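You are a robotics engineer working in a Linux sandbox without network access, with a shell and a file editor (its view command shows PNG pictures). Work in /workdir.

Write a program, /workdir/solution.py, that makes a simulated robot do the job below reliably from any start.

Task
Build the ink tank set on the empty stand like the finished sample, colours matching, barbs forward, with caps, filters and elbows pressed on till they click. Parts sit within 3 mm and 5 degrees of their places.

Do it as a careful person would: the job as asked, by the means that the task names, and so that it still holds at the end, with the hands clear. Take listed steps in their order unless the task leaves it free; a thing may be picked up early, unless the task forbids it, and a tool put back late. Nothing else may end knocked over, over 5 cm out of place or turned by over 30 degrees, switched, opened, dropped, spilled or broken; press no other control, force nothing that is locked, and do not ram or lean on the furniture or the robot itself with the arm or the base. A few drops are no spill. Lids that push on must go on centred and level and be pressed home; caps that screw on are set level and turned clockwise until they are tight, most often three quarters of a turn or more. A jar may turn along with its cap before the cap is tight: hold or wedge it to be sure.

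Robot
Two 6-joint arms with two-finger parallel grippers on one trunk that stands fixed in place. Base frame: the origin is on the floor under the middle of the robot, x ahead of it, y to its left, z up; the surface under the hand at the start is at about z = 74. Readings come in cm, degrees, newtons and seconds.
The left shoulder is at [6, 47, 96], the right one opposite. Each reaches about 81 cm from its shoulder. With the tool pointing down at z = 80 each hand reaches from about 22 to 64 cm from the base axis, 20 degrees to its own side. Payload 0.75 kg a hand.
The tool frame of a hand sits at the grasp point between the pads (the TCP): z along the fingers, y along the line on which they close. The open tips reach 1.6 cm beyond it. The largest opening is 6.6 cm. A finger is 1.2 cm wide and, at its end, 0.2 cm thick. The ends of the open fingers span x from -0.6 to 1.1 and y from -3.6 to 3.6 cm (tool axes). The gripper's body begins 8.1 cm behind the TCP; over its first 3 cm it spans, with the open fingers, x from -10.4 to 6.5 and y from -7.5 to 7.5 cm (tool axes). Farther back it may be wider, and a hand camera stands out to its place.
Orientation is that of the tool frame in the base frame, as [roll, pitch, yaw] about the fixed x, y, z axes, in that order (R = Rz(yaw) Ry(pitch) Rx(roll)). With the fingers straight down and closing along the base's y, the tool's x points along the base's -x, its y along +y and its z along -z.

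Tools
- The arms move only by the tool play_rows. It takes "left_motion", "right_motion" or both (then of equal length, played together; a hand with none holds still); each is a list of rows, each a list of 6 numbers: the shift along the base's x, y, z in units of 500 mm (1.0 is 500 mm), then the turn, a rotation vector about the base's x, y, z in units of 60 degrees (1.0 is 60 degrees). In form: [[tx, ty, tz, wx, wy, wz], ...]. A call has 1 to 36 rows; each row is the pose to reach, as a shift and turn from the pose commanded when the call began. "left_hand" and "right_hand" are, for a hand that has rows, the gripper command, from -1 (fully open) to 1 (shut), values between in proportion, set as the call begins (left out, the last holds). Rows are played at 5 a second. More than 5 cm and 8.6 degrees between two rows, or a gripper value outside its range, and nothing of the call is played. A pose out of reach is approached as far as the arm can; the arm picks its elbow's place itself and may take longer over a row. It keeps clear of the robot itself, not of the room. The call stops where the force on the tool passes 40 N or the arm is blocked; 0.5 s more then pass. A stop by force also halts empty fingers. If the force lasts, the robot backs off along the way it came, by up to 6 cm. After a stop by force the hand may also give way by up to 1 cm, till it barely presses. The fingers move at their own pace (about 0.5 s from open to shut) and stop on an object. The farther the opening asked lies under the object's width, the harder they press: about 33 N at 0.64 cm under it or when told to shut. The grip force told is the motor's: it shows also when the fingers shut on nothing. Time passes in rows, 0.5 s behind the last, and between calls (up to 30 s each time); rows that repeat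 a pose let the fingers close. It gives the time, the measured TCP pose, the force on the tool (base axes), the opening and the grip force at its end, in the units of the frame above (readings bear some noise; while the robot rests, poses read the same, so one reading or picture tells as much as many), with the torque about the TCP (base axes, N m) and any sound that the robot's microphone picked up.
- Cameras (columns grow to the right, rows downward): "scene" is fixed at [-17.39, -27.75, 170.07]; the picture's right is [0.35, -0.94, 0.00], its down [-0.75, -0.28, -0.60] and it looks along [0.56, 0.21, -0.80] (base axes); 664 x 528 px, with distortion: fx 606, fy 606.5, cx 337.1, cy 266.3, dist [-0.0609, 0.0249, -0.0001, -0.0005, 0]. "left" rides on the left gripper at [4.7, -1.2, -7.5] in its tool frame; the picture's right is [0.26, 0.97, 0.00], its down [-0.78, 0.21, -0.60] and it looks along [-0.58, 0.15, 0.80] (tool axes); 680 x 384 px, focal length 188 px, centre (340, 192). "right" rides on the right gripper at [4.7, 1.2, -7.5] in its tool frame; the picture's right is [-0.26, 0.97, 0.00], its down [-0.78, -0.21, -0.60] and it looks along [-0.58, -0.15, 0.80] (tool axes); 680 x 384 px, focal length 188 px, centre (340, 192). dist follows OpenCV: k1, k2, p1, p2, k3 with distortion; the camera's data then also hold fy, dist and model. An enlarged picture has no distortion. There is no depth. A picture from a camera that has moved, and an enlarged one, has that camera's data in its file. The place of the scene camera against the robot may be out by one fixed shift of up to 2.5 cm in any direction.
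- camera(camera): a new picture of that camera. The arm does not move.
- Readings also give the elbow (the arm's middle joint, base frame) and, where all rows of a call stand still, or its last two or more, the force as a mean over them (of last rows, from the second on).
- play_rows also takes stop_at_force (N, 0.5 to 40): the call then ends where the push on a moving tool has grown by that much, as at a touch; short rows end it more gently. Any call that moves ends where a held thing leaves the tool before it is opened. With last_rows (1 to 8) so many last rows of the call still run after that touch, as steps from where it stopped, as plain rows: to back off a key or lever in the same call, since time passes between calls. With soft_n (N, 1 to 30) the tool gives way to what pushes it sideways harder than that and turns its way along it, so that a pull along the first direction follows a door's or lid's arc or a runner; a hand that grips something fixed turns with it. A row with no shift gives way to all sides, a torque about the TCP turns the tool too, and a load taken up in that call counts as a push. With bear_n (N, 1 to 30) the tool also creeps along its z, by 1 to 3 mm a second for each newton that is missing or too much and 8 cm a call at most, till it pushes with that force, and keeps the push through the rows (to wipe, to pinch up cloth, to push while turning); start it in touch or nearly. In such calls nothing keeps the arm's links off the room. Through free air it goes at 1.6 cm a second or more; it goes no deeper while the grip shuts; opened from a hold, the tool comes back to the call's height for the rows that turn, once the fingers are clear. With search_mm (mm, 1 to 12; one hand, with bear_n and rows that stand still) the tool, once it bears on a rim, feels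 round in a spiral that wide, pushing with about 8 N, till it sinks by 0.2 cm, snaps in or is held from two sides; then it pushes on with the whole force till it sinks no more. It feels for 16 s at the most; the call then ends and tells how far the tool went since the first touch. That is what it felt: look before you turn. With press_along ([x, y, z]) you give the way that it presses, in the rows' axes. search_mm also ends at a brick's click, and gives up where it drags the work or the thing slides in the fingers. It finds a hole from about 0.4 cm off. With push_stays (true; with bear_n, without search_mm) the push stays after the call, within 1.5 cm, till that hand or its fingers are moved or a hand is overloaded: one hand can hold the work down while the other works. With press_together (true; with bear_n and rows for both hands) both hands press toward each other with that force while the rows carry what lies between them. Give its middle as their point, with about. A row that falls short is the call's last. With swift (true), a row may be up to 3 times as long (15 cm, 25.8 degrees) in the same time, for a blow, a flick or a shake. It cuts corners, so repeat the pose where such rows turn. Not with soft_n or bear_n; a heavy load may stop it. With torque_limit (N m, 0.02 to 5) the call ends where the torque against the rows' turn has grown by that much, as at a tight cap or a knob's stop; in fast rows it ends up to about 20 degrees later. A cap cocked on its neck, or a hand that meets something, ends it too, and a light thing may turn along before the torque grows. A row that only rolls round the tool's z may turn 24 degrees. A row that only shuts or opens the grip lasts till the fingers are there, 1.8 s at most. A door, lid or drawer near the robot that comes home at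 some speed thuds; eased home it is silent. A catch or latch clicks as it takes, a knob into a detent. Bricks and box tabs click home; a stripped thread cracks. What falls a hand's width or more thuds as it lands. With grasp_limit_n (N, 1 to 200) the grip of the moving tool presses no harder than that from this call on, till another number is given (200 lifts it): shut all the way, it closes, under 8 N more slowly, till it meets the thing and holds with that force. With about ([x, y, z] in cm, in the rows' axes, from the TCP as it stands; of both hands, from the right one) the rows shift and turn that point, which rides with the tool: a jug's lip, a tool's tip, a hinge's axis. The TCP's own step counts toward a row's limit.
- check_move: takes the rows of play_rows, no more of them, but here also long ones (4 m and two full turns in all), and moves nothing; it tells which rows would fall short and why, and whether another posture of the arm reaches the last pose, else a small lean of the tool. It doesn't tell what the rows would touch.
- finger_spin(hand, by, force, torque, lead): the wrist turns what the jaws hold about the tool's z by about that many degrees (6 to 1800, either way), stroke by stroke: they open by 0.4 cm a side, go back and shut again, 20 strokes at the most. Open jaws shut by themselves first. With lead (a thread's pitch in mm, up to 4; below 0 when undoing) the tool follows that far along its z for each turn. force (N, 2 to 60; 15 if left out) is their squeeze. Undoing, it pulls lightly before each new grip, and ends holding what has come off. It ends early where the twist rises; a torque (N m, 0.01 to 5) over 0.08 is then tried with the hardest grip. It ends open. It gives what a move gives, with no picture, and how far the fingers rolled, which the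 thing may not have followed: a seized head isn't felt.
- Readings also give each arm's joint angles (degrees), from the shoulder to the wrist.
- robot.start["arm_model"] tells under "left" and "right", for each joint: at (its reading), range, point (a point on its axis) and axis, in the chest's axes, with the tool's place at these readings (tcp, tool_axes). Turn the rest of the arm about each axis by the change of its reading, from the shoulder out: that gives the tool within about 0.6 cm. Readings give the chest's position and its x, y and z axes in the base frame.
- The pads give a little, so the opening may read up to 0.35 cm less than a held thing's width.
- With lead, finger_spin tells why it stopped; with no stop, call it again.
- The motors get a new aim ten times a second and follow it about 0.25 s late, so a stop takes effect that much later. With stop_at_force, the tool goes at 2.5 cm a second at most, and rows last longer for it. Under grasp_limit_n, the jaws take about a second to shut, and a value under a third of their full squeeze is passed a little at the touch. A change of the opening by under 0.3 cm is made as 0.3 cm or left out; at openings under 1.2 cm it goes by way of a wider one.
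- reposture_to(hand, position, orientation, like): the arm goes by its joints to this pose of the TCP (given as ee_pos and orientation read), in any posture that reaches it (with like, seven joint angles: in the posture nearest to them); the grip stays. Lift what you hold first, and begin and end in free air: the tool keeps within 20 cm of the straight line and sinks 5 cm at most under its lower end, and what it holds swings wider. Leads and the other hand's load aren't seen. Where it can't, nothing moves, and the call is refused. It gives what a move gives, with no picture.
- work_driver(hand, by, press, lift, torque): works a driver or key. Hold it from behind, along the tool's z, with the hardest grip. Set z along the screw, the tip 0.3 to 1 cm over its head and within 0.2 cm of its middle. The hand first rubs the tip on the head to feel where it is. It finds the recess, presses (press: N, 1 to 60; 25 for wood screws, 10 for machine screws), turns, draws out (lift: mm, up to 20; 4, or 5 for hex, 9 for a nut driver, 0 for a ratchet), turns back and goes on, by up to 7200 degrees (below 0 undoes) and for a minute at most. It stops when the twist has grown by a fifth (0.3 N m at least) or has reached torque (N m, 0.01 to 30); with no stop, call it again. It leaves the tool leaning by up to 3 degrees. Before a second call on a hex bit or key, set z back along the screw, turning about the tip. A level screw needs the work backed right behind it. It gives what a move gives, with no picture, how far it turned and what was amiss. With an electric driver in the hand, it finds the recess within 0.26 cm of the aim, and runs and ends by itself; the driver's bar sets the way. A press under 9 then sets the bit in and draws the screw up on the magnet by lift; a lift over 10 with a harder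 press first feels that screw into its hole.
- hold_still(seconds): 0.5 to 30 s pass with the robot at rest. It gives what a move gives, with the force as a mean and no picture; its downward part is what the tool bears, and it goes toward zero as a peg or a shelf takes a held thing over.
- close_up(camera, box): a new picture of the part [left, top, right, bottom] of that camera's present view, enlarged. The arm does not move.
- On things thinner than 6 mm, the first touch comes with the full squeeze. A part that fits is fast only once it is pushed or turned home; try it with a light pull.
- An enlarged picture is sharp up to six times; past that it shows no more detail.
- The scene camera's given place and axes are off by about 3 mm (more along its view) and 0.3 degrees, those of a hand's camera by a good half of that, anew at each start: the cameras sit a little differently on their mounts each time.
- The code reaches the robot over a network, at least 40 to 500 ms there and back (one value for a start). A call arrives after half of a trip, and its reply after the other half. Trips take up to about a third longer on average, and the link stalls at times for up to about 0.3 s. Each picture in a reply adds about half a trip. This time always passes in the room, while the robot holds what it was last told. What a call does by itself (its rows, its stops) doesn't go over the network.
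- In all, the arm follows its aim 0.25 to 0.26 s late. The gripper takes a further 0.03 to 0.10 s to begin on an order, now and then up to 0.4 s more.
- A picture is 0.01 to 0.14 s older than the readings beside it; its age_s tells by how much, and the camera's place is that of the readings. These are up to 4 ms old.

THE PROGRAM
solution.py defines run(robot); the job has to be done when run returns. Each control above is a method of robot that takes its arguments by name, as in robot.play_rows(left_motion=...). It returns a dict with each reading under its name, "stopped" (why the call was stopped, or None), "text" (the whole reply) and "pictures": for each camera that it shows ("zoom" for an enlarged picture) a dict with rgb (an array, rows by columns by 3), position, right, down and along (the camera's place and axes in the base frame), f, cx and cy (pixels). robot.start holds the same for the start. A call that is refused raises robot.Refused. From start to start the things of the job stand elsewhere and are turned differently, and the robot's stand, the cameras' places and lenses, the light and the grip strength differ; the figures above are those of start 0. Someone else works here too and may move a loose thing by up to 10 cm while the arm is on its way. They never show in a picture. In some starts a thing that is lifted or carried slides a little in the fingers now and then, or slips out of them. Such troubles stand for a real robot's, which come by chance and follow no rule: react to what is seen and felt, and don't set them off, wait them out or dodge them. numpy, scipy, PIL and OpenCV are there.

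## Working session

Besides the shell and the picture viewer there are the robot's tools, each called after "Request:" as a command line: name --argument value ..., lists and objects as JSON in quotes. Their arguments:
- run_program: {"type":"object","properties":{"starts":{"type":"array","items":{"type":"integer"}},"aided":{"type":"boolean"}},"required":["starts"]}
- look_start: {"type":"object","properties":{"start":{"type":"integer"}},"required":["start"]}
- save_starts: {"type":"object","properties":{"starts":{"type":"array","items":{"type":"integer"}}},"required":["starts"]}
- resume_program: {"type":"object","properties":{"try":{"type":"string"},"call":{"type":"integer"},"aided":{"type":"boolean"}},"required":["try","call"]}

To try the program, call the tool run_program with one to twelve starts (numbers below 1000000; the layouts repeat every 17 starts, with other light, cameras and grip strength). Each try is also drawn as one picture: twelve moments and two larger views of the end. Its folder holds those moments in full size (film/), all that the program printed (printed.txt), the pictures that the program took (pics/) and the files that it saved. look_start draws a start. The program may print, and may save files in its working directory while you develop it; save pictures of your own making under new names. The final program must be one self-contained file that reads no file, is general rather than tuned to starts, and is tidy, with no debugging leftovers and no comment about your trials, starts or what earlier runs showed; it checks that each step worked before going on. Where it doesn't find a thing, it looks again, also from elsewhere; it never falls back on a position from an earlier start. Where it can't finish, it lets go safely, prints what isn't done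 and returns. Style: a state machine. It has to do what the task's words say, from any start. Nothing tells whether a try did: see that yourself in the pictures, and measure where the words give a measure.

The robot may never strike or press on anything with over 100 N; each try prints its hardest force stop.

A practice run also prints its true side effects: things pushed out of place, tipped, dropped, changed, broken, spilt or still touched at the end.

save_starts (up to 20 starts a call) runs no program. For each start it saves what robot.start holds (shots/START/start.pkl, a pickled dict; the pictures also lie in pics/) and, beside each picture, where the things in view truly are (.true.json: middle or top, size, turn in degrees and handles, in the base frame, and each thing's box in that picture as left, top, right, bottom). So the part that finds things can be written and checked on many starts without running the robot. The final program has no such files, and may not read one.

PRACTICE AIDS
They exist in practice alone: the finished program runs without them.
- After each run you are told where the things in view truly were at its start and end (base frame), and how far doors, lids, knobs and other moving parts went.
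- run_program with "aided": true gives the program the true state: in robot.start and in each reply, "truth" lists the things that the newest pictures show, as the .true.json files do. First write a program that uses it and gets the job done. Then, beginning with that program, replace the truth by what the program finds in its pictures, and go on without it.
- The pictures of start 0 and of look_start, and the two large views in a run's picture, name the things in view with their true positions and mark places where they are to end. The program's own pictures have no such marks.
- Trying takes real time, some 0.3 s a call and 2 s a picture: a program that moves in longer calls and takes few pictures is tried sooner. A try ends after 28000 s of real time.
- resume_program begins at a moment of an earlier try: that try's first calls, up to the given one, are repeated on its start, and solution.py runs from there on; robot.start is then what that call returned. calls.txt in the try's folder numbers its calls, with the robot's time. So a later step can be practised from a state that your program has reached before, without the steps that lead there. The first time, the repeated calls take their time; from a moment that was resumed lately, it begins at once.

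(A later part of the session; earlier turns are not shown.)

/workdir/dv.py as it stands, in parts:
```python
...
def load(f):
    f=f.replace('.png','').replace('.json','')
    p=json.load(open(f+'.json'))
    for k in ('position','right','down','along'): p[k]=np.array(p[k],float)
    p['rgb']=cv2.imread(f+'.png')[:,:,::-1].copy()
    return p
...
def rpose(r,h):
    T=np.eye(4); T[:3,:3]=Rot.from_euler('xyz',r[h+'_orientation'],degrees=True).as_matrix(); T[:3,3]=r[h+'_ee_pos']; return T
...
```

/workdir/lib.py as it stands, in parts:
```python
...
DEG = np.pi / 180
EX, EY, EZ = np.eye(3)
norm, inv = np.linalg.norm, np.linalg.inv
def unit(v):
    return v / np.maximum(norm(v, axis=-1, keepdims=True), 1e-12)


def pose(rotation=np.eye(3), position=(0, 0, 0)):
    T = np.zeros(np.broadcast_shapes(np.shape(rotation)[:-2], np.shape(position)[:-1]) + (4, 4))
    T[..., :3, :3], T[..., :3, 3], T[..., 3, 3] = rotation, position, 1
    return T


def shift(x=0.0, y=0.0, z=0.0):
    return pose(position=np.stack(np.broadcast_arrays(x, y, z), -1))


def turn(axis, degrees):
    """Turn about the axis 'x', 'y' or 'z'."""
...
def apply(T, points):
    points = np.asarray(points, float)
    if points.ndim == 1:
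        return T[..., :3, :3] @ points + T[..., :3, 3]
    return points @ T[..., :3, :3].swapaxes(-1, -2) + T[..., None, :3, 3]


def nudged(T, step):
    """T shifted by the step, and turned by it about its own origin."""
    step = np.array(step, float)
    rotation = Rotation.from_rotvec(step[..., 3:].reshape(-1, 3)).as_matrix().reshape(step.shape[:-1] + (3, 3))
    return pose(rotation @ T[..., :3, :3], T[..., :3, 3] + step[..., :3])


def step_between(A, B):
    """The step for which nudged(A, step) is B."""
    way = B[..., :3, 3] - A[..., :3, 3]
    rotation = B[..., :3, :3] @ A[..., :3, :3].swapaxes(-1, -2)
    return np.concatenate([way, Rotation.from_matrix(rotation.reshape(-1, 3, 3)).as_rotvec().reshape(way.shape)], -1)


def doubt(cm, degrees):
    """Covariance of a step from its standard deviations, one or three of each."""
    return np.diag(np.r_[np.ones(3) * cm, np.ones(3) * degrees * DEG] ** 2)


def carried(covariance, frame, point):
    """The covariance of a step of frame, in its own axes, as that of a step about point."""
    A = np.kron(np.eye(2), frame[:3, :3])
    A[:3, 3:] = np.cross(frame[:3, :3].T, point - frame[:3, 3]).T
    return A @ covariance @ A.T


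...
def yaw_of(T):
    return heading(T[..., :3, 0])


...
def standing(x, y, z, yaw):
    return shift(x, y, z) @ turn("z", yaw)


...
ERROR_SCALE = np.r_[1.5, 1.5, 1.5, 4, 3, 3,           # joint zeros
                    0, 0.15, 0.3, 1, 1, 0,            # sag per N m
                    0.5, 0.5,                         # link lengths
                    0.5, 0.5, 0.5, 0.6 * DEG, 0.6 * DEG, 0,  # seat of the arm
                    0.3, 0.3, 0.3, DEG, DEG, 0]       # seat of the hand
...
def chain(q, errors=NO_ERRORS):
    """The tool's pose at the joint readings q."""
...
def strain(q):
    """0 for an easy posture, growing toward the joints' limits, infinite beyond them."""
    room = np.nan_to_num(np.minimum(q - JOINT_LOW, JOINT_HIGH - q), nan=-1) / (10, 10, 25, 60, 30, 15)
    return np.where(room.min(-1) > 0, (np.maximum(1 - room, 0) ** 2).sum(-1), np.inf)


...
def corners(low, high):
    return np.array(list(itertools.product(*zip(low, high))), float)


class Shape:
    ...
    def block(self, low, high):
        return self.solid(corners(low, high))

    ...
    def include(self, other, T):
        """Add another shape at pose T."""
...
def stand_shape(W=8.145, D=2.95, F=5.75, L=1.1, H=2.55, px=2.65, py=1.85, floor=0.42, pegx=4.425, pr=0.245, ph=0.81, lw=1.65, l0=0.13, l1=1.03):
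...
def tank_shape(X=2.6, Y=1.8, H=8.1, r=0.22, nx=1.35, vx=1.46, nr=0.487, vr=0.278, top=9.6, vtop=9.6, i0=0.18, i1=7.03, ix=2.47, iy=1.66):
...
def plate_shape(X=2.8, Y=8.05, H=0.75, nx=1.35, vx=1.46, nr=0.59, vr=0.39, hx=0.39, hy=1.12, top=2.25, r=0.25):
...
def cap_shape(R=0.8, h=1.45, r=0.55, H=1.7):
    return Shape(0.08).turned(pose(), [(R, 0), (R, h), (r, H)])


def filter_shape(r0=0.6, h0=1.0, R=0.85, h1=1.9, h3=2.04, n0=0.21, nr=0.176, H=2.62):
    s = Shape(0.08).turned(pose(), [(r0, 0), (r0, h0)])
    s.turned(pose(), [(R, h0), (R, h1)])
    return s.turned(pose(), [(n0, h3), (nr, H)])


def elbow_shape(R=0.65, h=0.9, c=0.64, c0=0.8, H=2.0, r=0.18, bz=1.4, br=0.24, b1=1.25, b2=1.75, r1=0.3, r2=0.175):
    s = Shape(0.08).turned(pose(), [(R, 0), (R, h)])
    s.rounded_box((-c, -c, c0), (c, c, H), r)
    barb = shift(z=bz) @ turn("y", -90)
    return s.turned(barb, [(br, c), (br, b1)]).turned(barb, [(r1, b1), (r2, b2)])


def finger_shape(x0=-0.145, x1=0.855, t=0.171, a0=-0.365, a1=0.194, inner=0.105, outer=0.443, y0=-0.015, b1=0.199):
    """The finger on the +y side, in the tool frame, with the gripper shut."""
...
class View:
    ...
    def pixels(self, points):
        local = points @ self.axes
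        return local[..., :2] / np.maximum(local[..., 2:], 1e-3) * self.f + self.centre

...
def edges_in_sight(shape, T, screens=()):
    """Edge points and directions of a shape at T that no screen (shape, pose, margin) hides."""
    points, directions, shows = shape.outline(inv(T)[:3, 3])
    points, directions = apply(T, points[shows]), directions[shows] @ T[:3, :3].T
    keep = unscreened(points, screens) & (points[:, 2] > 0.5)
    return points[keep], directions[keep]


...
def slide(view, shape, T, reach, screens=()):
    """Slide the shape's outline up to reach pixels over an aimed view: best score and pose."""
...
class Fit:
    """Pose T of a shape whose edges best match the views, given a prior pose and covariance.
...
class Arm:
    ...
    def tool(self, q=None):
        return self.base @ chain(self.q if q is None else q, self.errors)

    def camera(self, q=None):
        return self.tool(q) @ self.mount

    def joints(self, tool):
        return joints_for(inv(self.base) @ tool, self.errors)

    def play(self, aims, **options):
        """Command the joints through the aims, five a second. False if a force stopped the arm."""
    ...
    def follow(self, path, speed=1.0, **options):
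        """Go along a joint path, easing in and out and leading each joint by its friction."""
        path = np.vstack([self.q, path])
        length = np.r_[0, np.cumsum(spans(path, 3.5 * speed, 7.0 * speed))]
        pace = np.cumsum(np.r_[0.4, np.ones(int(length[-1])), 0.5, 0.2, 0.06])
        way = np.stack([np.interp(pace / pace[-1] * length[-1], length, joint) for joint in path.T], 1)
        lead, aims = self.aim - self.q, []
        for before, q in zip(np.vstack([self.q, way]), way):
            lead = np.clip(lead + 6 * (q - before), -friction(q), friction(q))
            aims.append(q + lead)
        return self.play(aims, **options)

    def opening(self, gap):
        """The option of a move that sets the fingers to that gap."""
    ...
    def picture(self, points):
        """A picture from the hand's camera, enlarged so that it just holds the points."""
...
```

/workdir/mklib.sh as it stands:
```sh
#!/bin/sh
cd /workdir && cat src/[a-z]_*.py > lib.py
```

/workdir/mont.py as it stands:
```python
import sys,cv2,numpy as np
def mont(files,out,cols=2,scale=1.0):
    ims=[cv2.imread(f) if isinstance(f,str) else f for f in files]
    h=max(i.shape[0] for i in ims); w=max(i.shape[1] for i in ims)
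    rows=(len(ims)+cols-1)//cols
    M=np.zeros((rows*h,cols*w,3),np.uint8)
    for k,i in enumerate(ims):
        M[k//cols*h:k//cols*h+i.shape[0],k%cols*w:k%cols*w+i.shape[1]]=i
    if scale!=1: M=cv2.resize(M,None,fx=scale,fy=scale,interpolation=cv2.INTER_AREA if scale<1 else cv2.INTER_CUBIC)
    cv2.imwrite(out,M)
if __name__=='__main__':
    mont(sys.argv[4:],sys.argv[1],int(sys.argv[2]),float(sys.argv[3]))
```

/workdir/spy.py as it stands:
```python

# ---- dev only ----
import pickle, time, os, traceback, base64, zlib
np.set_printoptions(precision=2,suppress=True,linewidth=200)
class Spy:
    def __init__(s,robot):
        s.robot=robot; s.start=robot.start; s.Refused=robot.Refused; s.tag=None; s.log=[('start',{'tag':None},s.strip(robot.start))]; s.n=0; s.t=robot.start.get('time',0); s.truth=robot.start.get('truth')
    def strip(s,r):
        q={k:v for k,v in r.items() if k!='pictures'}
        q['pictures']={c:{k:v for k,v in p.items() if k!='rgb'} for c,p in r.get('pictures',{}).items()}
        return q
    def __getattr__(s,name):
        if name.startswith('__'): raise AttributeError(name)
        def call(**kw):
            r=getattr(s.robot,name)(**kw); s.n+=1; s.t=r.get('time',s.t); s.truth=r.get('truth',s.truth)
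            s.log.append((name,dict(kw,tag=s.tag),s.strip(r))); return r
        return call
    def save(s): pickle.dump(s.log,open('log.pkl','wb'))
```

Request:
run_program --starts '[0]' --aided true

```text
start 0: the program ran to its end; ended at 190 s after 95 calls; force stops 2, the hardest at 42 N; side effects: none; picture: runs/008_start0/film.png
truly, at the start (base frame, cm): tank cover plate middle [46.0, -17.0, 75.1], turned 0.0 degrees; black square tank middle [47.9, 36.8, 78.8], turned -159.0 degrees; blue square tank middle [42.3, 3.2, 78.8], turned 171.0 degrees; red square tank middle [49.5, 14.0, 78.8], turned -147.0 degrees; yellow square tank middle [40.5, 41.3, 78.8], turned -179.0 degrees; black filler cap middle [32.7, -27.3, 74.8], turned 151.0 degrees; white disc filter middle [49.2, -26.7, 75.3], turned -170.0 degrees; black outlet elbow middle [33.9, -16.3, 75.0], turned -66.0 degrees; blue filler cap middle [54.1, -42.3, 74.8], turned -66.0 degrees; white disc filter middle [33.5, -11.6, 75.3], turned -168.0 degrees; blue outlet elbow middle [42.4, -25.1, 75.0], turned -13.0 degrees; red filler cap middle [39.6, -3.2, 74.8], turned 93.0 degrees; white disc filter middle [55.8, -47.6, 75.3], turned 154.0 degrees; red outlet elbow middle [37.4, -28.9, 74.6], turned 173.0 degrees; yellow filler cap middle [33.7, -32.7, 74.8], turned -145.0 degrees; white disc filter middle [37.8, -23.2, 75.3], turned -141.0 degrees
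truly, at the end (base frame, cm): tank cover plate middle [46.0, -17.0, 75.1], turned 0.0 degrees; black square tank middle [47.9, 36.8, 78.8], turned -159.0 degrees; blue square tank middle [42.3, 3.2, 78.8], turned 171.0 degrees; red square tank middle [49.5, 14.0, 78.8], turned -147.0 degrees; yellow square tank middle [40.5, 41.3, 78.8], turned -179.0 degrees; black filler cap middle [32.7, -27.3, 74.8], turned 151.0 degrees; white disc filter middle [49.2, -26.7, 75.3], turned -170.0 degrees; black outlet elbow middle [33.9, -16.3, 75.0], turned -66.0 degrees; white disc filter middle [33.5, -11.6, 75.3], turned -168.0 degrees; blue outlet elbow middle [42.4, -25.1, 75.0], turned -13.0 degrees; red filler cap middle [39.6, -3.2, 74.8], turned 93.0 degrees; white disc filter middle [55.8, -47.6, 75.3], turned 154.0 degrees; red outlet elbow middle [37.4, -28.9, 74.6], turned 173.0 degrees; yellow filler cap middle [33.7, -32.7, 74.8], turned -145.0 degrees; white disc filter middle [37.8, -23.2, 75.3], turned -141.0 degrees; yellow outlet elbow middle [32.8, -49.5, 75.0], turned -93.0 degrees
```

```bash
cd /workdir && cat > t7.py <<'E'
from dv import *; from lib import *
np.set_printoptions(precision=2)
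D=pickle.load(open('runs/008_start0/d.pkl','rb'))
def extra(t): return ' | '.join(l for l in t.split('\n') if not l.startswith(('left','right_ee','right_or','right_wr','right_ft','right_fin','right_j','right_el','right j','chest')))
for tag,x,q,aim,F,text in D:
    if tag in('go','follow','dither0','dither1'): print(tag,q-x,step_between(chain(x),chain(q))[:3])
    elif tag=='pulse': print(tag,x[0],x[1],x[2])
    else: print(tag,chain(q)[:3,3]+[6,-47,96],(chain(aim)-chain(q))[:3,3],aim-q,F,extra(text))
E
python3 t7.py
```

```text
go [-0.26  0.61  0.71  0.69 -0.36 -0.32] [-0.15 -0.22 -1.03]
follow [-0.15  0.57  0.77  0.29 -0.57 -0.08] [-0.11 -0.2  -1.02]
follow [-0.26  0.66  0.83  0.62 -0.27 -0.51] [-0.21 -0.28 -1.16]
follow [-0.07  0.58  0.7   0.54 -0.49 -0.26] [-0.2  -0.08 -0.98]
follow [-0.11  0.5   1.07  0.61 -0.75 -0.5 ] [-0.25 -0.15 -1.08]
follow [-0.27  0.55  0.65  0.3  -0.58 -0.37] [ 0.   -0.27 -0.9 ]
follow [-0.14  0.82  0.28  0.59  0.02 -0.39] [-0.15 -0.09 -1.01]
follow [-0.15  0.42  0.94  0.69 -0.5  -0.51] [-0.25 -0.16 -0.96]
follow [-0.16  0.44  1.18  0.46 -0.29 -0.25] [-0.36 -0.33 -1.14]
follow [-0.07  0.64  0.57  0.51 -0.38 -0.41] [-0.21 -0.08 -0.95]
follow [-0.16  0.48  1.22  0.06 -0.65 -0.28] [-0.22 -0.36 -1.17]
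dither0 [-0.24  0.04  0.94  0.51 -0.65 -0.26] [-0.09 -0.23 -0.55]
dither0 [-0.17  0.18  0.92  0.42 -0.72 -0.42] [-0.11 -0.18 -0.67]
dither0 [-0.21  0.49  1.02  0.15 -0.71 -0.28] [-0.1  -0.32 -1.06]
dither0 [-0.14  0.2   1.3   0.5  -0.89 -0.42] [-0.24 -0.22 -0.91]
dither0 [-0.14  0.81  0.83  0.45 -0.65 -0.5 ] [-0.16 -0.16 -1.27]
dither0 [-0.08  0.68  1.04  0.37 -0.63 -0.48] [-0.25 -0.19 -1.28]
dither1 [-0.14  0.58  0.71  0.18 -0.55 -0.3 ] [-0.09 -0.2  -0.98]
dither1 [-0.17  0.35  1.13  0.37 -0.79 -0.48] [-0.17 -0.25 -0.97]
dither1 [-0.16  0.55  1.11  0.31 -0.84 -0.38] [-0.15 -0.24 -1.16]
dither1 [-0.15  0.46  0.9   0.22 -0.55 -0.4 ] [-0.14 -0.24 -0.97]
dither1 [-0.17  0.49  0.98  0.26 -0.67 -0.36] [-0.15 -0.25 -1.04]
dither1 [-0.09  0.59  0.7   0.51 -0.62 -0.38] [-0.14 -0.07 -0.97]
pulse 1 0.3 [-0.    0.    0.01  0.04  0.01 -0.01]
pulse 1 0.3 [ 0.01 -0.02  0.04  0.   -0.03  0.  ]
pulse 1 -0.3 [-0.01  0.01  0.01  0.03  0.03 -0.11]
pulse 1 -0.3 [-0.01 -0.01  0.02  0.02  0.01 -0.1 ]
pulse 1 0.4 [-0.   -0.04  0.01  0.    0.53 -0.  ]
pulse 1 0.4 [ 0.   -0.02  0.07  0.   -0.03 -0.  ]
pulse 1 -0.4 [-0.06  0.02  0.15  0.03 -0.27 -0.28]
pulse 1 -0.4 [-0.09 -0.07  0.14  0.02 -0.09 -0.1 ]
pulse 1 0.5 [ 0.04  0.02 -0.01 -0.01  0.31  0.02]
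pulse 1 0.5 [ 0.03 -0.02  0.08 -0.03  0.16  0.17]
pulse 1 -0.5 [-0.13 -0.02  0.17  0.03 -0.29 -0.41]
pulse 1 -0.5 [-0.2  -0.02  0.02  0.05  0.01 -0.21]
pulse 1 0.6 [0.01 0.04 0.04 0.22 0.24 0.02]
pulse 1 0.6 [ 0.06 -0.04  0.04  0.13  0.04  0.08]
pulse 1 -0.6 [-0.01 -0.02  0.26 -0.42 -0.47  0.32]
pulse 1 -0.6 [-0.09  0.02  0.04 -0.01 -0.25 -0.13]
pulse 1 0.8 [ 0.11 -0.06  0.07  0.22  0.27  0.03]
pulse 1 0.8 [ 0.05  0.01 -0.07  0.2   0.32  0.1 ]
pulse 1 -0.8 [-0.1  -0.02 -0.01 -0.27  0.04  0.14]
pulse 1 -0.8 [-0.01  0.01 -0.03 -0.44  0.07  0.19]
pulse 2 0.3 [ 0.02 -0.01  0.01  0.11  0.02 -0.12]
pulse 2 0.3 [ 0.05 -0.04  0.01  0.01  0.02  0.02]
pulse 2 -0.3 [-0.01 -0.03  0.01 -0.02 -0.02 -0.14]
pulse 2 -0.3 [-0.01 -0.01 -0.   -0.    0.   -0.  ]
pulse 2 0.4 [ 0.15  0.02 -0.05 -0.01  0.06  0.22]
pulse 2 0.4 [ 0.06 -0.04  0.03  0.01  0.13  0.03]
pulse 2 -0.4 [-0.21 -0.01  0.02 -0.02 -0.13 -0.14]
pulse 2 -0.4 [-0.11 -0.    0.05 -0.18 -0.56  0.29]
pulse 2 0.5 [ 0.02 -0.   -0.04  0.    0.5   0.15]
pulse 2 0.5 [ 0.   -0.02  0.15 -0.07 -0.13  0.21]
pulse 2 -0.5 [-0.09 -0.04  0.13 -0.1  -0.55 -0.2 ]
pulse 2 -0.5 [-0.05  0.01  0.15 -0.26 -0.43 -0.18]
pulse 2 0.6 [ 0.22 -0.04  0.04 -0.09  0.21  0.13]
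pulse 2 0.6 [ 0.1  -0.01 -0.02  0.61  0.41 -0.01]
pulse 2 -0.6 [-0.11 -0.01 -0.05 -0.   -0.3  -0.1 ]
pulse 2 -0.6 [-0.07 -0.03  0.03 -0.2  -0.21 -0.06]
pulse 2 0.8 [ 0.18  0.01  0.07  0.28  0.02 -0.2 ]
pulse 2 0.8 [ 0.12 -0.06  0.09  0.23  0.39 -0.21]
pulse 2 -0.8 [-0.23 -0.03 -0.01 -0.33 -0.4   0.19]
pulse 2 -0.8 [-0.29  0.04 -0.03  0.11 -0.22 -0.18]
over [44.43 -9.35 77.2 ] [ 0.12  0.13 -0.2 ] [ 0.1   0.64 -0.87 -0.39  0.51  0.63] [ 0.4 -0.3  1.3] time: 128.6
down [44.4  -9.37 76.65] [ 0.15  0.14 -0.25] [ 0.09  0.76 -1.   -0.41  0.54  0.68] [0.4 1.1 1.8] time: 129.6
down [44.37 -9.39 75.95] [ 0.18  0.17 -0.15] [ 0.08  0.65 -1.02 -0.41  0.56  0.67] [0.1 0.  2. ] time: 130.6
down [44.4  -9.4  75.84] [ 0.15  0.17 -0.64] [ 0.11  1.28 -1.16 -0.39  0.22  0.68] [-3.7 -4.1 12.5] time: 131.7
down [44.42 -9.39 75.83] [ 0.13  0.16 -1.23] [ 0.12  2.   -1.24 -0.39 -0.34  0.77] [ -8.9 -10.   21.5] time: 132.8
down [44.64 -9.43 75.91] [0. 0. 0.] [0. 0. 0. 0. 0. 0.] [ 0.9  0.5 -0.4] time: 134.1 | stops so far: 1, the hardest at 40 N | stopped in row 1 (right hand): the force on the tool passed its limit at 40 N (the readings are from after the stop); the commanded pose is now the measured one
down [44.69 -9.29 75.92] [-0.05 -0.14 -0.61] [-0.06  0.72 -0.11 -0.04 -0.13  0.02] [0.1 0.4 1.2] time: 135.2 | stops so far: 1, the hardest at 40 N
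down [44.69 -9.28 75.88] [-0.05 -0.15 -1.17] [-0.07  1.4  -0.15 -0.03 -0.77  0.01] [-5.4 -5.5 12.5] time: 136.2 | stops so far: 1, the hardest at 40 N
down [44.72 -9.27 75.84] [-0.08 -0.16 -1.73] [-0.06  2.09 -0.26 -0.01 -1.26 -0.  ] [-10.8 -12.6  24.2] time: 137.2 | stops so far: 1, the hardest at 40 N
down [44.83 -9.21 75.9 ] [0. 0. 0.] [0. 0. 0. 0. 0. 0.] [1.5 2.  0.9] time: 138.6 | stops so far: 2, the hardest at 42 N | stopped in row 1 (right hand): the force on the tool passed its limit at 42 N (the readings are from after the stop); the commanded pose is now the measured one
down [44.92 -9.13 75.92] [-0.09 -0.08 -0.62] [ 0.    0.73 -0.09  0.01 -0.24 -0.01] [-2.7 -3.   4.4] time: 139.6 | stops so far: 2, the hardest at 42 N
down [44.93 -9.12 75.9 ] [-0.1  -0.09 -1.2 ] [ 0.    1.42 -0.1   0.02 -0.92 -0.03] [-6.7 -7.4 13.3] time: 140.6 | stops so far: 2, the hardest at 42 N
down [44.95 -9.11 75.88] [-0.12 -0.1  -1.78] [ 0.01  2.12 -0.18  0.03 -1.51  0.06] [-13.6 -13.5  25.1] time: 141.7 | stops so far: 2, the hardest at 42 N
up [44.94 -9.12 75.91] [-0.11 -0.09 -0.01] [ 0.02 -0.05  0.05 -0.02  0.37  0.11] [0.4 1.7 2.3] time: 142.9 | stops so far: 2, the hardest at 42 N
up [44.58 -9.47 76.56] [0.25 0.26 1.14] [ 0.03 -1.27  0.12 -0.06 -0.06  0.06] [ 2.4  2.9 -3.5] time: 144.1 | stops so far: 2, the hardest at 42 N
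up [44.51 -9.51 78.15] [0.32 0.3  1.35] [ 0.02 -1.47  0.11 -0.09 -0.2   0.09] [ 0.7  0.7 -4. ] time: 145.3 | stops so far: 2, the hardest at 42 N
up [44.57 -9.49 79.98] [0.26 0.28 1.32] [ 0.03 -1.44  0.11 -0.03 -0.19  0.05] [ 0.6  0.9 -3. ] time: 146.6 | stops so far: 2, the hardest at 42 N
stop [44.99 -9.03 75.98] [-0.16 -0.18 -0.68] [-0.01  0.64  0.24 -0.04 -0.43  0.1 ] [ 0.1 -0.1  2. ] time: 149.8 | stops so far: 2, the hardest at 42 N
still [44.98 -9.06 75.91] [-0.15 -0.15 -0.61] [ 0.01  0.56  0.24 -0.05 -0.45  0.06] [-0.6 -1.1  4.9] time: 151.2 | right_mean force: [0.0, -0.41, 2.61] | stops so far: 2, the hardest at 42 N
up [44.6  -9.41 77.08] [0.23 0.2  1.22] [ 0.   -1.42  0.23 -0.08 -0.    0.07] [ 2.   2.3 -4.3] time: 152.9 | stops so far: 2, the hardest at 42 N
down [44.99 -9.03 76.42] [-0.16 -0.18 -0.62] [-0.01  0.54  0.3  -0.04 -0.43  0.01] [ 0.2 -0.1  2. ] time: 154.5 | stops so far: 2, the hardest at 42 N
bear3 [44.97 -9.05 75.89] [-0.14 -0.16 -0.09] [-0.   -0.05  0.23 -0.09  0.22  0.03] [1.9 1.3 1.6] time: 157.7 | right_mean force: [-1.51, -1.57, 6.03] | stops so far: 2, the hardest at 42 N
still [44.96 -9.06 75.89] [-0.13 -0.15 -0.09] [ 0.   -0.04  0.21 -0.09  0.22  0.03] [1.3 1.2 0.4] time: 159.1 | right_mean force: [0.66, 1.35, 0.78] | stops so far: 2, the hardest at 42 N
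bear12 [44.99 -9.04 75.87] [-0.16 -0.17 -0.07] [ 0.01 -0.08  0.22 -0.1   0.34  0.14] [-5.9 -4.4 11.7] time: 162.3 | right_mean force: [-5.81, -5.46, 13.03] | stops so far: 2, the hardest at 42 N
still [44.99 -9.04 75.87] [-0.16 -0.17 -0.07] [ 0.01 -0.08  0.22 -0.1   0.34  0.14] [-4.3 -4.8 11.3] time: 163.7 | right_mean force: [-4.72, -4.72, 11.59] | stops so far: 2, the hardest at 42 N
bear24 [45.09 -8.96 75.85] [-0.26 -0.25 -0.05] [ 0.02 -0.15  0.24 -0.11  0.76  0.2 ] [-13.3 -13.8  25.4] time: 166.9 | right_mean force: [-12.69, -12.93, 24.69] | stops so far: 2, the hardest at 42 N
still [45.1  -8.95 75.85] [-0.27 -0.26 -0.05] [ 0.02 -0.17  0.26 -0.11  0.77  0.2 ] [-13.9 -13.4  25.4] time: 168.3 | right_mean force: [-13.66, -13.97, 25.73] | stops so far: 2, the hardest at 42 N
up [44.64 -9.34 75.91] [0.19 0.13 2.89] [-0.03 -3.39  0.22 -0.1   2.18  0.17] [ 3.5  3.4 -3. ] time: 170.0 | stops so far: 2, the hardest at 42 N
down [44.95 -9.05 75.89] [-0.12 -0.16  0.41] [-0.01 -0.64  0.23 -0.12  0.79  0.15] [-8.4 -8.9 16.5] time: 171.6 | stops so far: 2, the hardest at 42 N
search [44.44 -9.67 75.88] [0.39 0.46 0.42] [ 0.15  1.5  -4.85 -0.61  6.28  1.63] [1.5 4.3 9.9] time: 187.0 | right_mean force: [1.54, 1.02, 9.68] | the right tool went since the first touch: [-0.62, -0.52, 0.02] | stops so far: 2, the hardest at 42 N
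still [44.44 -9.67 75.88] [0.39 0.46 0.42] [ 0.15  1.49 -4.82 -0.61  6.22  1.63] [ 2.1  4.  10.1] time: 188.5 | right_mean force: [1.5, 3.9, 9.27] | stops so far: 2, the hardest at 42 N
up [ 43.79 -11.01  76.31] [1.04 1.8  2.99] [ 0.74 -0.62 -5.79 -0.61  5.83  1.37] [ 3.5  3.7 -2.7] time: 190.1 | stops so far: 2, the hardest at 42 N
```

```bash
cd /workdir && cat > t7.py <<'E'
from dv import *; from lib import *
np.set_printoptions(precision=2)
D=pickle.load(open('runs/008_start0/d.pkl','rb'))
def loc(q0,q):
    p=chain(q0)[:3,3]; r=unit(p); t=unit(np.cross(EZ,r)); A=np.array([r,t,np.cross(r,t)]); s=step_between(chain(q0),chain(q)); return np.r_[A@s[:3]*10,A@s[3:]/DEG]
for t in('follow','dither0','dither1'):
    E=np.array([loc(x,q) for tag,x,q,*_ in D if tag==t]); print(t,E.mean(0),E.std(0))
for tag,x,q,aim,F,text in D:
    if tag=='pulse': print(x[0],x[1],loc(q-x[2],q)[:3],loc(aim,q))
log=pickle.load(open('runs/008_start0/log.pkl','rb'))
E=[]
for n,kw,r in log[1:]:
    q=np.delete(r['right_joint angles'],2); E.append(step_between(shift(6,-47,96)@chain(q),rpose(r,'right'))/[.1,.1,.1,DEG,DEG,DEG])
print(np.mean(E,0),np.std(E,0))
print(np.array([r['left_ee_pos']+r['left_orientation'] for n,kw,r in log[::12]]))
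E
python3 t7.py
```

```text
follow [ -2.03  -0.34 -10.54   0.31   0.92   0.04] [0.96 0.9  0.96 0.15 0.21 0.1 ]
dither0 [-1.97 -0.69 -9.73  0.22  0.68  0.05] [0.41 0.66 2.79 0.11 0.29 0.13]
dither1 [ -1.73  -0.73 -10.29   0.13   0.73   0.09] [0.45 0.5  0.71 0.1  0.06 0.03]
1 0.3 [-0.07  0.07 -0.1 ] [-1.03  0.43 -9.86  0.36  0.67  0.1 ]
1 0.3 [-0.09  0.06 -0.01] [-1.07  0.44 -9.78  0.34  0.64  0.1 ]
1 -0.3 [-0.13 -0.02 -0.21] [-1.13  0.37 -9.98  0.31  0.69  0.18]
1 -0.3 [-0.12 -0.01 -0.11] [-1.15  0.37 -9.92  0.3   0.68  0.2 ]
1 0.4 [-1.67  0.09 -0.54] [ -2.73   0.47 -10.34   0.35   1.16   0.17]
1 0.4 [-0.2   0.05 -0.22] [ -1.59   0.46 -10.13   0.33   0.78   0.14]
1 -0.4 [ 0.21 -0.63 -0.78] [ -1.22  -0.21 -10.75   0.22   0.66   0.3 ]
1 -0.4 [-0.29 -0.89 -0.13] [ -1.68  -0.6  -10.24   0.29   0.72   0.16]
1 0.5 [-0.91  0.46 -0.67] [ -2.37   0.57 -10.79   0.31   1.06   0.22]
1 0.5 [-0.82  0.33 -0.57] [ -2.46   0.54 -10.82   0.37   1.03   0.08]
1 -0.5 [ 0.18 -1.26 -0.49] [ -1.63  -0.98 -10.86   0.16   0.7    0.37]
1 -0.5 [-0.13 -1.94  0.09] [ -1.9   -1.91 -10.38   0.26   0.82   0.17]
1 0.6 [-0.88  0.74 -1.07] [ -2.69   0.38 -11.5    0.52   1.14   0.16]
1 0.6 [-0.26  0.96  0.17] [ -2.22   0.75 -10.46   0.49   0.91   0.15]
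1 -0.6 [ 0.33 -1.33 -0.88] [ -1.71  -1.35 -11.48   0.08   0.68  -0.06]
1 -0.6 [ 0.61 -0.99 -0.04] [ -1.37  -1.28 -10.85   0.23   0.65   0.15]
1 0.8 [-1.11  1.78 -0.3 ] [ -2.97   1.29 -11.09   0.52   1.09   0.2 ]
1 0.8 [-0.7   1.06 -0.16] [ -2.77   0.93 -10.99   0.58   1.13   0.09]
1 -0.8 [-0.11 -1.72  0.18] [ -2.31  -1.63 -10.68   0.2    0.93  -0.03]
1 -0.8 [-0.13 -1.3  -0.11] [ -2.36  -1.55 -10.94   0.01   0.99   0.02]
2 0.3 [-0.07  0.56  0.09] [ -2.33   0.05 -10.77   0.34   0.94   0.2 ]
2 0.3 [-0.09  0.55  0.29] [ -2.36   0.16 -10.55   0.31   0.93   0.14]
2 -0.3 [ 0.01 -0.14  0.2 ] [ -2.27  -0.42 -10.57   0.21   0.9    0.23]
2 -0.3 [ 0.01 -0.14  0.1 ] [ -2.28  -0.45 -10.64   0.27   0.92   0.13]
2 0.4 [-0.    1.5   0.01] [ -2.29   1.16 -10.71   0.36   0.97   0.1 ]
2 0.4 [-0.5   0.64  0.05] [ -2.78   0.6  -10.65   0.31   1.05   0.18]
2 -0.4 [ 0.32 -2.16  0.23] [ -2.06  -2.07 -10.47   0.23   0.83   0.05]
2 -0.4 [ 1.53 -1.73  0.63] [ -0.78  -2.07 -10.05   0.23   0.43  -0.25]
2 0.5 [-1.37  0.32 -0.52] [ -3.39  -0.38 -11.05   0.36   1.29  -0.03]
2 0.5 [-0.22 -0.16 -0.62] [ -2.52  -0.79 -11.26   0.32   0.93  -0.14]
2 -0.5 [ 1.14 -1.29  0.39] [ -1.2   -1.95 -10.39   0.09   0.47   0.07]
2 -0.5 [ 0.7  -1.26 -0.42] [ -1.43  -2.19 -11.14  -0.09   0.56   0.14]
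2 0.6 [-0.82  2.03 -0.28] [ -2.81   0.85 -11.07   0.15   1.     0.17]
2 0.6 [-1.13  2.7  -0.39] [ -3.29   1.93 -11.22   0.77   1.2    0.08]
2 -0.6 [ 1.12 -1.21  0.9 ] [ -1.23  -1.44 -10.03   0.25   0.53   0.02]
2 -0.6 [ 0.47 -1.3   0.33] [ -1.67  -1.78 -10.41   0.06   0.63   0.07]
2 0.8 [-0.32  2.59 -0.53] [ -2.38   1.85 -11.2    0.41   0.87   0.36]
2 0.8 [-1.54  1.89 -0.63] [ -3.67   1.67 -11.38   0.4    1.21   0.4 ]
2 -0.8 [ 1.23 -3.35  1.01] [-1.17 -3.18 -9.89  0.07  0.45 -0.19]
2 -0.8 [ 0.8  -2.68  0.17] [ -1.38  -3.19 -10.54   0.3    0.58  -0.07]
[-0.28 -0.3   0.49  0.03 -0.01 -0.05] [0.27 0.29 0.34 0.04 0.05 0.05]
[[ 34.87   4.94 102.74 179.2   -0.5  179.7 ]
 [ 34.85   4.97 102.55 179.2   -0.5  179.7 ]
 [ 34.84   4.97 102.66 179.3   -0.4  179.6 ]
 [ 34.84   4.97 102.67 179.3   -0.4  179.6 ]
 [ 34.84   4.97 102.68 179.3   -0.4  179.6 ]
 [ 34.84   4.97 102.69 179.3   -0.4  179.6 ]
 [ 34.84   4.97 102.69 179.3   -0.3  179.6 ]
 [ 34.84   4.97 102.69 179.3   -0.3  179.6 ]]
```

```bash
cd /workdir
python3 - <<'E'
import re
s=open('src/f_arm.py').read()
s=s.replace('''        return self.play(aims, **options)

    def opening''','''        free = self.play(aims, **options)
        if free:
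            self.aim = self.aim + (self.q - path[-1]) * np.clip(length[-1] * speed, 0.5, 1)
        return free

    def opening''')
open('src/f_arm.py','w').write(s)
s=open('src/e_view.py').read()
s+='''def match(view, shape, guesses, covariance, screens, reach, tries=3):
    """The best fit that lies within about reach cm, across the line of sight, of one of the guesses."""
    middle = apply(guesses[0], shape.middle)
    per_cm = np.clip(40 / shape.radius, 7, 20)
    aimed = view.aimed(middle, per_cm, 1.25 * shape.radius + reach + 0.3)
    slid = [(*slide(aimed, shape, T, int(reach * per_cm), screens), T) for T in guesses]
    slid.sort(key=lambda entry: -entry[0])
    fits = [Fit([view], shape, start, T, covariance, screens, 1.6 / per_cm) for _, start, T in slid[:tries]]
    return max(fits, key=lambda fit: fit.score)


'''
open('src/e_view.py','w').write(s)
s=open('src/d_models.py').read()
s+='''TABLE = 74.0
STAND = stand_shape()
SHAPES = {"tank": tank_shape(), "plate": plate_shape(), "cap": cap_shape(), "filter": filter_shape(),
          "elbow": elbow_shape()}
FINGER = finger_shape().block((-1.8, 0.5, -9), (3.0, 2.6, -4.2))
FINGERTIP = np.array([0.36, 0, 1.6])
HAND = (Shape().block((-4, -7.5, -13), (4, 7.5, -8.1)).block((-10.4, -3.5, -14), (6.5, 3.5, -8.1))
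        .block((3.2, -2.8, -9), (6.3, 2.8, -6.2)).block((-3.5, -4, -23), (3.5, 4, -13)))


def fingers(gap):
    return Shape().include(FINGER, shift(y=gap / 2)).include(FINGER, shift(y=-gap / 2) @ np.diag([1.0, -1, 1, 1]))


def gripping(point, yaw, lean):
    """The tool with its fingertips at point, leaning from the vertical so that it points toward yaw."""
    return pose(position=point) @ turn("z", yaw) @ turn("y", 180 - lean) @ shift(*-FINGERTIP)


'''
open('src/d_models.py','w').write(s)
E
cat > src/g_cal.py <<'E'
# ----------------------------------------------------------------------------
# Calibration: every sight of the stand tells how the arms differ from their
# readings, and where the stand is.
# ----------------------------------------------------------------------------

class Calibration:
    SIZE = 2 * len(ERROR_SCALE)

    def __init__(self, arms):
        self.arms, self.sights = arms, []
        self.x = np.zeros(self.SIZE)  # both arms' errors, then x, y, yaw of each place the stand has had

    def stand(self):
        return standing(*self.x[-3:-1], TABLE, self.x[-1])

    def new_place(self, T):
        self.x = np.r_[self.x, T[:2, 3], yaw_of(T)]

    def add(self, arm, view, fit):
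        covariance = inv(fit.information + inv(doubt(1, 3))) + carried(doubt(0.04, 0.1), pose(), fit.T[:3, 3])
        self.sights.append((self.arms.index(arm), (len(self.x) - self.SIZE) // 3 - 1, view.q, arm.base,
                            arm.mount, fit.T, np.linalg.cholesky(inv(covariance)).T))
        firmness = np.diag(np.where(np.arange(len(self.x)) < self.SIZE, 1.0, 0.0))
        for tolerance in (100, 30, 6, 6):
            misses = self._misses(self.x + 1e-4 * np.eye(len(self.x) + 1, len(self.x), -1))
            weight = 1 / np.hypot(1, norm(misses[0], axis=1, keepdims=True) / tolerance)
            J = ((misses[1:] - misses[0]) * weight).reshape(len(self.x), -1) / 1e-4
            self.x = self.x - np.linalg.solve(J @ J.T + firmness + 1e-4 * np.eye(len(self.x)),
                                              J @ (misses[0] * weight).ravel() + firmness @ self.x)
        for arm, errors in zip(self.arms, np.split(self.x[:self.SIZE], 2)):
            arm.errors = errors

    def _misses(self, xs):
        side, place, q, base, mount, seen, root = (np.array(a) for a in zip(*self.sights))
        errors = xs[:, :self.SIZE].reshape(len(xs), 2, -1)[:, side]
        x, y, yaw = np.moveaxis(xs[:, self.SIZE:].reshape(len(xs), -1, 3)[:, place], -1, 0)
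        expected = inv(base @ chain(q, errors) @ mount) @ standing(x, y, TABLE, yaw)
        return (root @ step_between(expected, seen)[..., None])[..., 0]


E
cat >> spy.py <<'E'
def draw(view,items,screens=(),text='',gain=1.0):
    im=np.clip(255*(view.rgb[:,:,::-1]/255)**0.7*gain,0,255).astype(np.uint8).copy()
    for k,(sh,T) in enumerate(items):
        P,_=edges_in_sight(sh,T,screens)
        for u,v in np.round(view.pixels(P)).astype(int):
            if 0<=u<im.shape[1] and 0<=v<im.shape[0]: im[v,u]=[(0,255,0),(255,0,255),(0,255,255)][k%3]
    cv2.putText(im,text,(4,16),0,0.55,(0,0,0),3,cv2.LINE_AA); cv2.putText(im,text,(4,16),0,0.55,(0,255,255),1,cv2.LINE_AA)
    return im
def truth_pose(t):
    kind=[k for k in('plate','tank','cap','filter','elbow') if k in t['name']][0]
    return kind,shift(*t['centre'])@turn('z',t['yaw']+90)@shift(*-SHAPES[kind].middle)
def extra(t): return ' | '.join(l for l in t.split('\n') if not l.startswith(('left','right','chest','time','stops so far')))
class Pk(pickle.Pickler):
    def persistent_id(s,o):
        if isinstance(o,Spy): return 'spy'
        if isinstance(o,Shape):
            for k,v in SHAPES.items():
                if v is o: return k
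def dump(o,name):
    import io
    b=io.BytesIO(); Pk(b).dump(o); open(name,'wb').write(base64.b64encode(zlib.compress(b.getvalue())))
def undump(text,spy):
    import io
    class U(pickle.Unpickler):
        def persistent_load(s,k): return spy if k=='spy' else SHAPES[k]
        def find_class(s,m,n): return globals()[n] if m=='devmod' else super().find_class(m,n)
    return U(io.BytesIO(zlib.decompress(base64.b64decode(text)))).load()
import sys,types
def register():
    m=sys.modules['devmod']=types.ModuleType('devmod')
    for k,v in list(globals().items()):
        if isinstance(v,type) and v.__module__==Spy.__module__ and v is not Spy: v.__module__='devmod'; setattr(m,k,v)
E
cat > xp.py <<'E'
class XP:
    def __init__(s,spy):
        s.spy=spy; s.L,s.R=s.arms=[Arm(spy,h) for h in('left','right')]; s.cal=Calibration(s.arms); s.held={}
        for a in s.arms: a.lens.rgb=None
        s.things={t['name']+(str(i) if 'filter' in t['name'] else ''):truth_pose(t) for i,t in enumerate(spy.start['truth'])}
    def say(s,*a): print(f'[{s.spy.n}]',*a)
    def show(s,v,items,scr,text): cv2.imwrite(f'd{s.spy.n:04d}.jpg',draw(v,items,scr,f'{s.spy.n} '+text),[1,92])
    def screens(s,a,but=None):
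        B=inv(a.camera()); S=[(fingers(a.gap),inv(a.mount),0.12)]
        for n,(k,T) in s.things.items():
            if n==but: continue
            S.append((SHAPES[k],inv(a.mount)@s.held[n],0.1) if n in s.held else (SHAPES[k],B@T,0.3))
        return S
    def grip(s,a,gap,**kw): a.play([a.aim],**a.opening(gap),**kw)
    def fingers(s,a):
        T=inv(a.mount); C=carried(doubt(.2,.2),pose(),T[:3,3])
        for g in (5,1.5):
            s.grip(a,g); sh=fingers(a.gap); v=a.picture(apply(a.tool(),corners((-1,-g/2-1.2,-1.5),(1.5,g/2+1.2,2))))
            f=match(v,sh,[T],C,(),0.5); T=f.T; C=inv(inv(C)+f.information*.3); s.show(v,[(sh,T)],(),f'{f.score:.2f}')
            s.say('fingers',f'{f.score:.2f}',step_between(a.told_mount,inv(T))/[1,1,1,DEG,DEG,DEG])
        a.mount=inv(T)
    def viewpose(s,p,yaw,lean,d): return gripping(p,yaw,lean)@shift(*FINGERTIP)@shift(-4.7+.2*d,0,7.5-d)
    def stand(s,a,reach=.6,add=True):
        T=s.cal.stand(); v=a.picture(apply(T,corners(STAND.low-reach,STAND.high+reach))); G=inv(a.camera())@T; scr=s.screens(a)
        gs=[shift(*G[:3,3]*k)@G@turn('z',y) for y in(-6,-3,0,3,6) for k in(-.04,0,.04)] if reach>1 else [G]
        f=match(v,STAND,gs,carried(doubt(reach*.4,reach*1.2),pose(),G[:3,3]),scr,reach)
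        s.show(v,[(STAND,f.T)],scr,f'{f.score:.2f}'); W=a.camera()@f.T
        s.say('stand',a.side,f'{f.score:.2f}',f.count,step_between(T,W)/[1,1,1,DEG,DEG,DEG])
        if add and f.score>.5: s.cal.add(a,v,f)
        return a.camera()@f.T
    def look(s,a,n,reach=1.,cov=doubt(.5,(2,2,8)),T=None):
        k,T0=s.things[n]; T=T0 if T is None else T; sh=SHAPES[k]
        if n in s.held: T=a.tool()@s.held[n]
        v=a.picture(apply(T,corners(sh.low-reach,sh.high+reach))); B=inv(a.camera()); G=B@T; scr=s.screens(a,n)
        f=match(v,sh,[G],carried(cov,G,G[:3,3]),scr,reach); s.show(v,[(sh,f.T)],scr,f'{n} {f.score:.2f}'); W=a.camera()@f.T
        s.say('look',n,f'{f.score:.2f}',f.count,W[:3,3],step_between(pose(),inv(T)@W)/[1,1,1,DEG,DEG,DEG])
        s.things[n]=(k,W)
        if n in s.held: s.held[n]=a.mount@f.T
        return W
    def line(s,a,T,speed=.5,**kw):
        P=a.joints(nudged(a.tool(),np.linspace(0,1,9)[1:,None]*step_between(a.tool(),T))); assert np.isfinite(P).all(),P
        if not a.follow(P,speed,**kw): s.say('STOP',extra(a.text))
    def go(s,a,T,**kw):
        q=a.joints(T); assert np.isfinite(strain(q)),q
        if not a.follow([q],**kw): s.say('STOP',extra(a.text))
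    def settle(s,a,T,point=FINGERTIP,tol=.03,n=8):
        for i in range(n):
            e=apply(T,point)-apply(a.tool(),point); r=unit(apply(T,point)-a.base[:3,3]); t=unit(np.cross(EZ,r)); A=np.array([r,t,np.cross(r,t)]); E=A@e
            s.say('  settle',E*10,step_between(a.tool(),T)[3:]/DEG)
            if norm(E[:2])<tol and abs(E[2])<.15: break
            if norm(E[:2])>.25 or abs(E[2])>.15: a.follow([a.joints(T)],.3); continue
            J=(apply(a.tool(a.q+.01*np.eye(6)),point)-apply(a.tool(),point)).T/.01
            d=np.zeros(6); d[[0,4]]=np.linalg.solve((A@J)[:2][:,[0,4]],E[:2]); big=abs(d)*norm(J,axis=0)>tol*.5
            a.play([a.q+big*(d+np.sign(d)*np.array([.12,0,0,0,.25,0]))]*2+[a.q+big*d])
    def pick(s,a,n,G,w):
        k,T=s.things[n]; s.go(a,shift(z=12)@T@G,**a.opening(w+1.4)); s.line(a,shift(z=5)@T@G); T=s.look(a,n)
        s.line(a,shift(z=2)@T@G); T=s.look(a,n,.4); s.line(a,T@G,.3); s.say('at grasp',step_between(T@G,a.tool())/[1,1,1,DEG,DEG,DEG])
        s.held[n]=inv(a.tool())@T; s.grip(a,0); s.say('gap',a.gap,extra(a.text)); s.look(a,n,.4,doubt(.2,4)); s.line(a,shift(z=10)@T@G); s.say('gap',a.gap); s.look(a,n,.4,doubt(.2,4))
register()
def run(robot):
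    spy=Spy(robot); x=undump(STATE,spy) if STATE else XP(spy)
    try: main(x)
    except Exception: print(traceback.format_exc())
    finally: spy.save(); dump(x,'state_end.b64'); print('calls',spy.n)
E
cat > e6.py <<'E'
STATE=None
def main(x):
    x.cal.new_place(standing(55.7,-1.9,74,0)); c=np.array([54,-1.9,75]); L,R=x.arms
    for a,sg in ((L,-1),(R,1)):
        for i,(yaw,lean,d) in enumerate([(45,30,30),(0,30,28),(80,25,27),(45,45,28),(20,20,24),(60,35,36)]):
            T=x.viewpose(c-[0,sg*5,0],sg*yaw,lean,d)
            if not np.isfinite(strain(a.joints(T))): print('skip',yaw,lean,d); continue
            x.go(a,T)
            if i==0: x.fingers(a); x.grip(a,6.6)
            x.stand(a,[4,2.5,2,1.2,1.2,1.2][i])
        x.go(a,gripping((32,-sg*38,102),sg*15,0))
    print(x.cal.x[-3:]); dump(x,f'state_{x.spy.n}.b64')
    a=R; D=[]
    x.go(a,gripping((45,-9,84),45,15),**a.opening(0)); x.line(a,gripping((45,-9,75),45,15)); x.line(a,gripping((45,-9,74.3),45,15),.3)
    K=np.array([150,350,300,100,96,20]); q0=a.joints(gripping((45,-9,74),45,15)); J=(apply(a.tool(q0+.01*np.eye(6)),FINGERTIP)-apply(a.tool(q0),FINGERTIP)).T/.01/DEG/100
    for F in [(0,0,0),(0,0,-5),(0,0,-10),(0,0,-15),(0,0,-20),(0,0,-25),(3,-3,-25),(6,-6,-25),(9,-9,-25),(0,0,-25),(-3,3,-25),(-6,6,-25),(-9,9,-25),(0,0,-25),(0,0,-15),(0,0,-5),(0,0,0)]:
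        a.play(list(np.linspace(a.aim,q0+J.T@F/K/DEG,3)[1:])+[q0+J.T@F/K/DEG]*4); r=x.spy.log[-1][2]; f=np.array(r.get('right_mean force',a.force))
        x.say(F,f,'tau',-J.T@f,'lag',a.aim-a.q,apply(a.tool(),FINGERTIP))
        if F in((0,0,0),(0,0,-20)): x.stand(a,1,False)
    x.line(a,gripping((45,-9,90),45,15))
    x.pick(a,'black outlet elbow',gripping((0,0,1.2),0,20),1.3)
    dump(x,f'state_{x.spy.n}.b64')
E
./mklib.sh; cat lib.py spy.py xp.py e6.py > solution.py; python3 -c "import solution"
```

```text
(no output)
```

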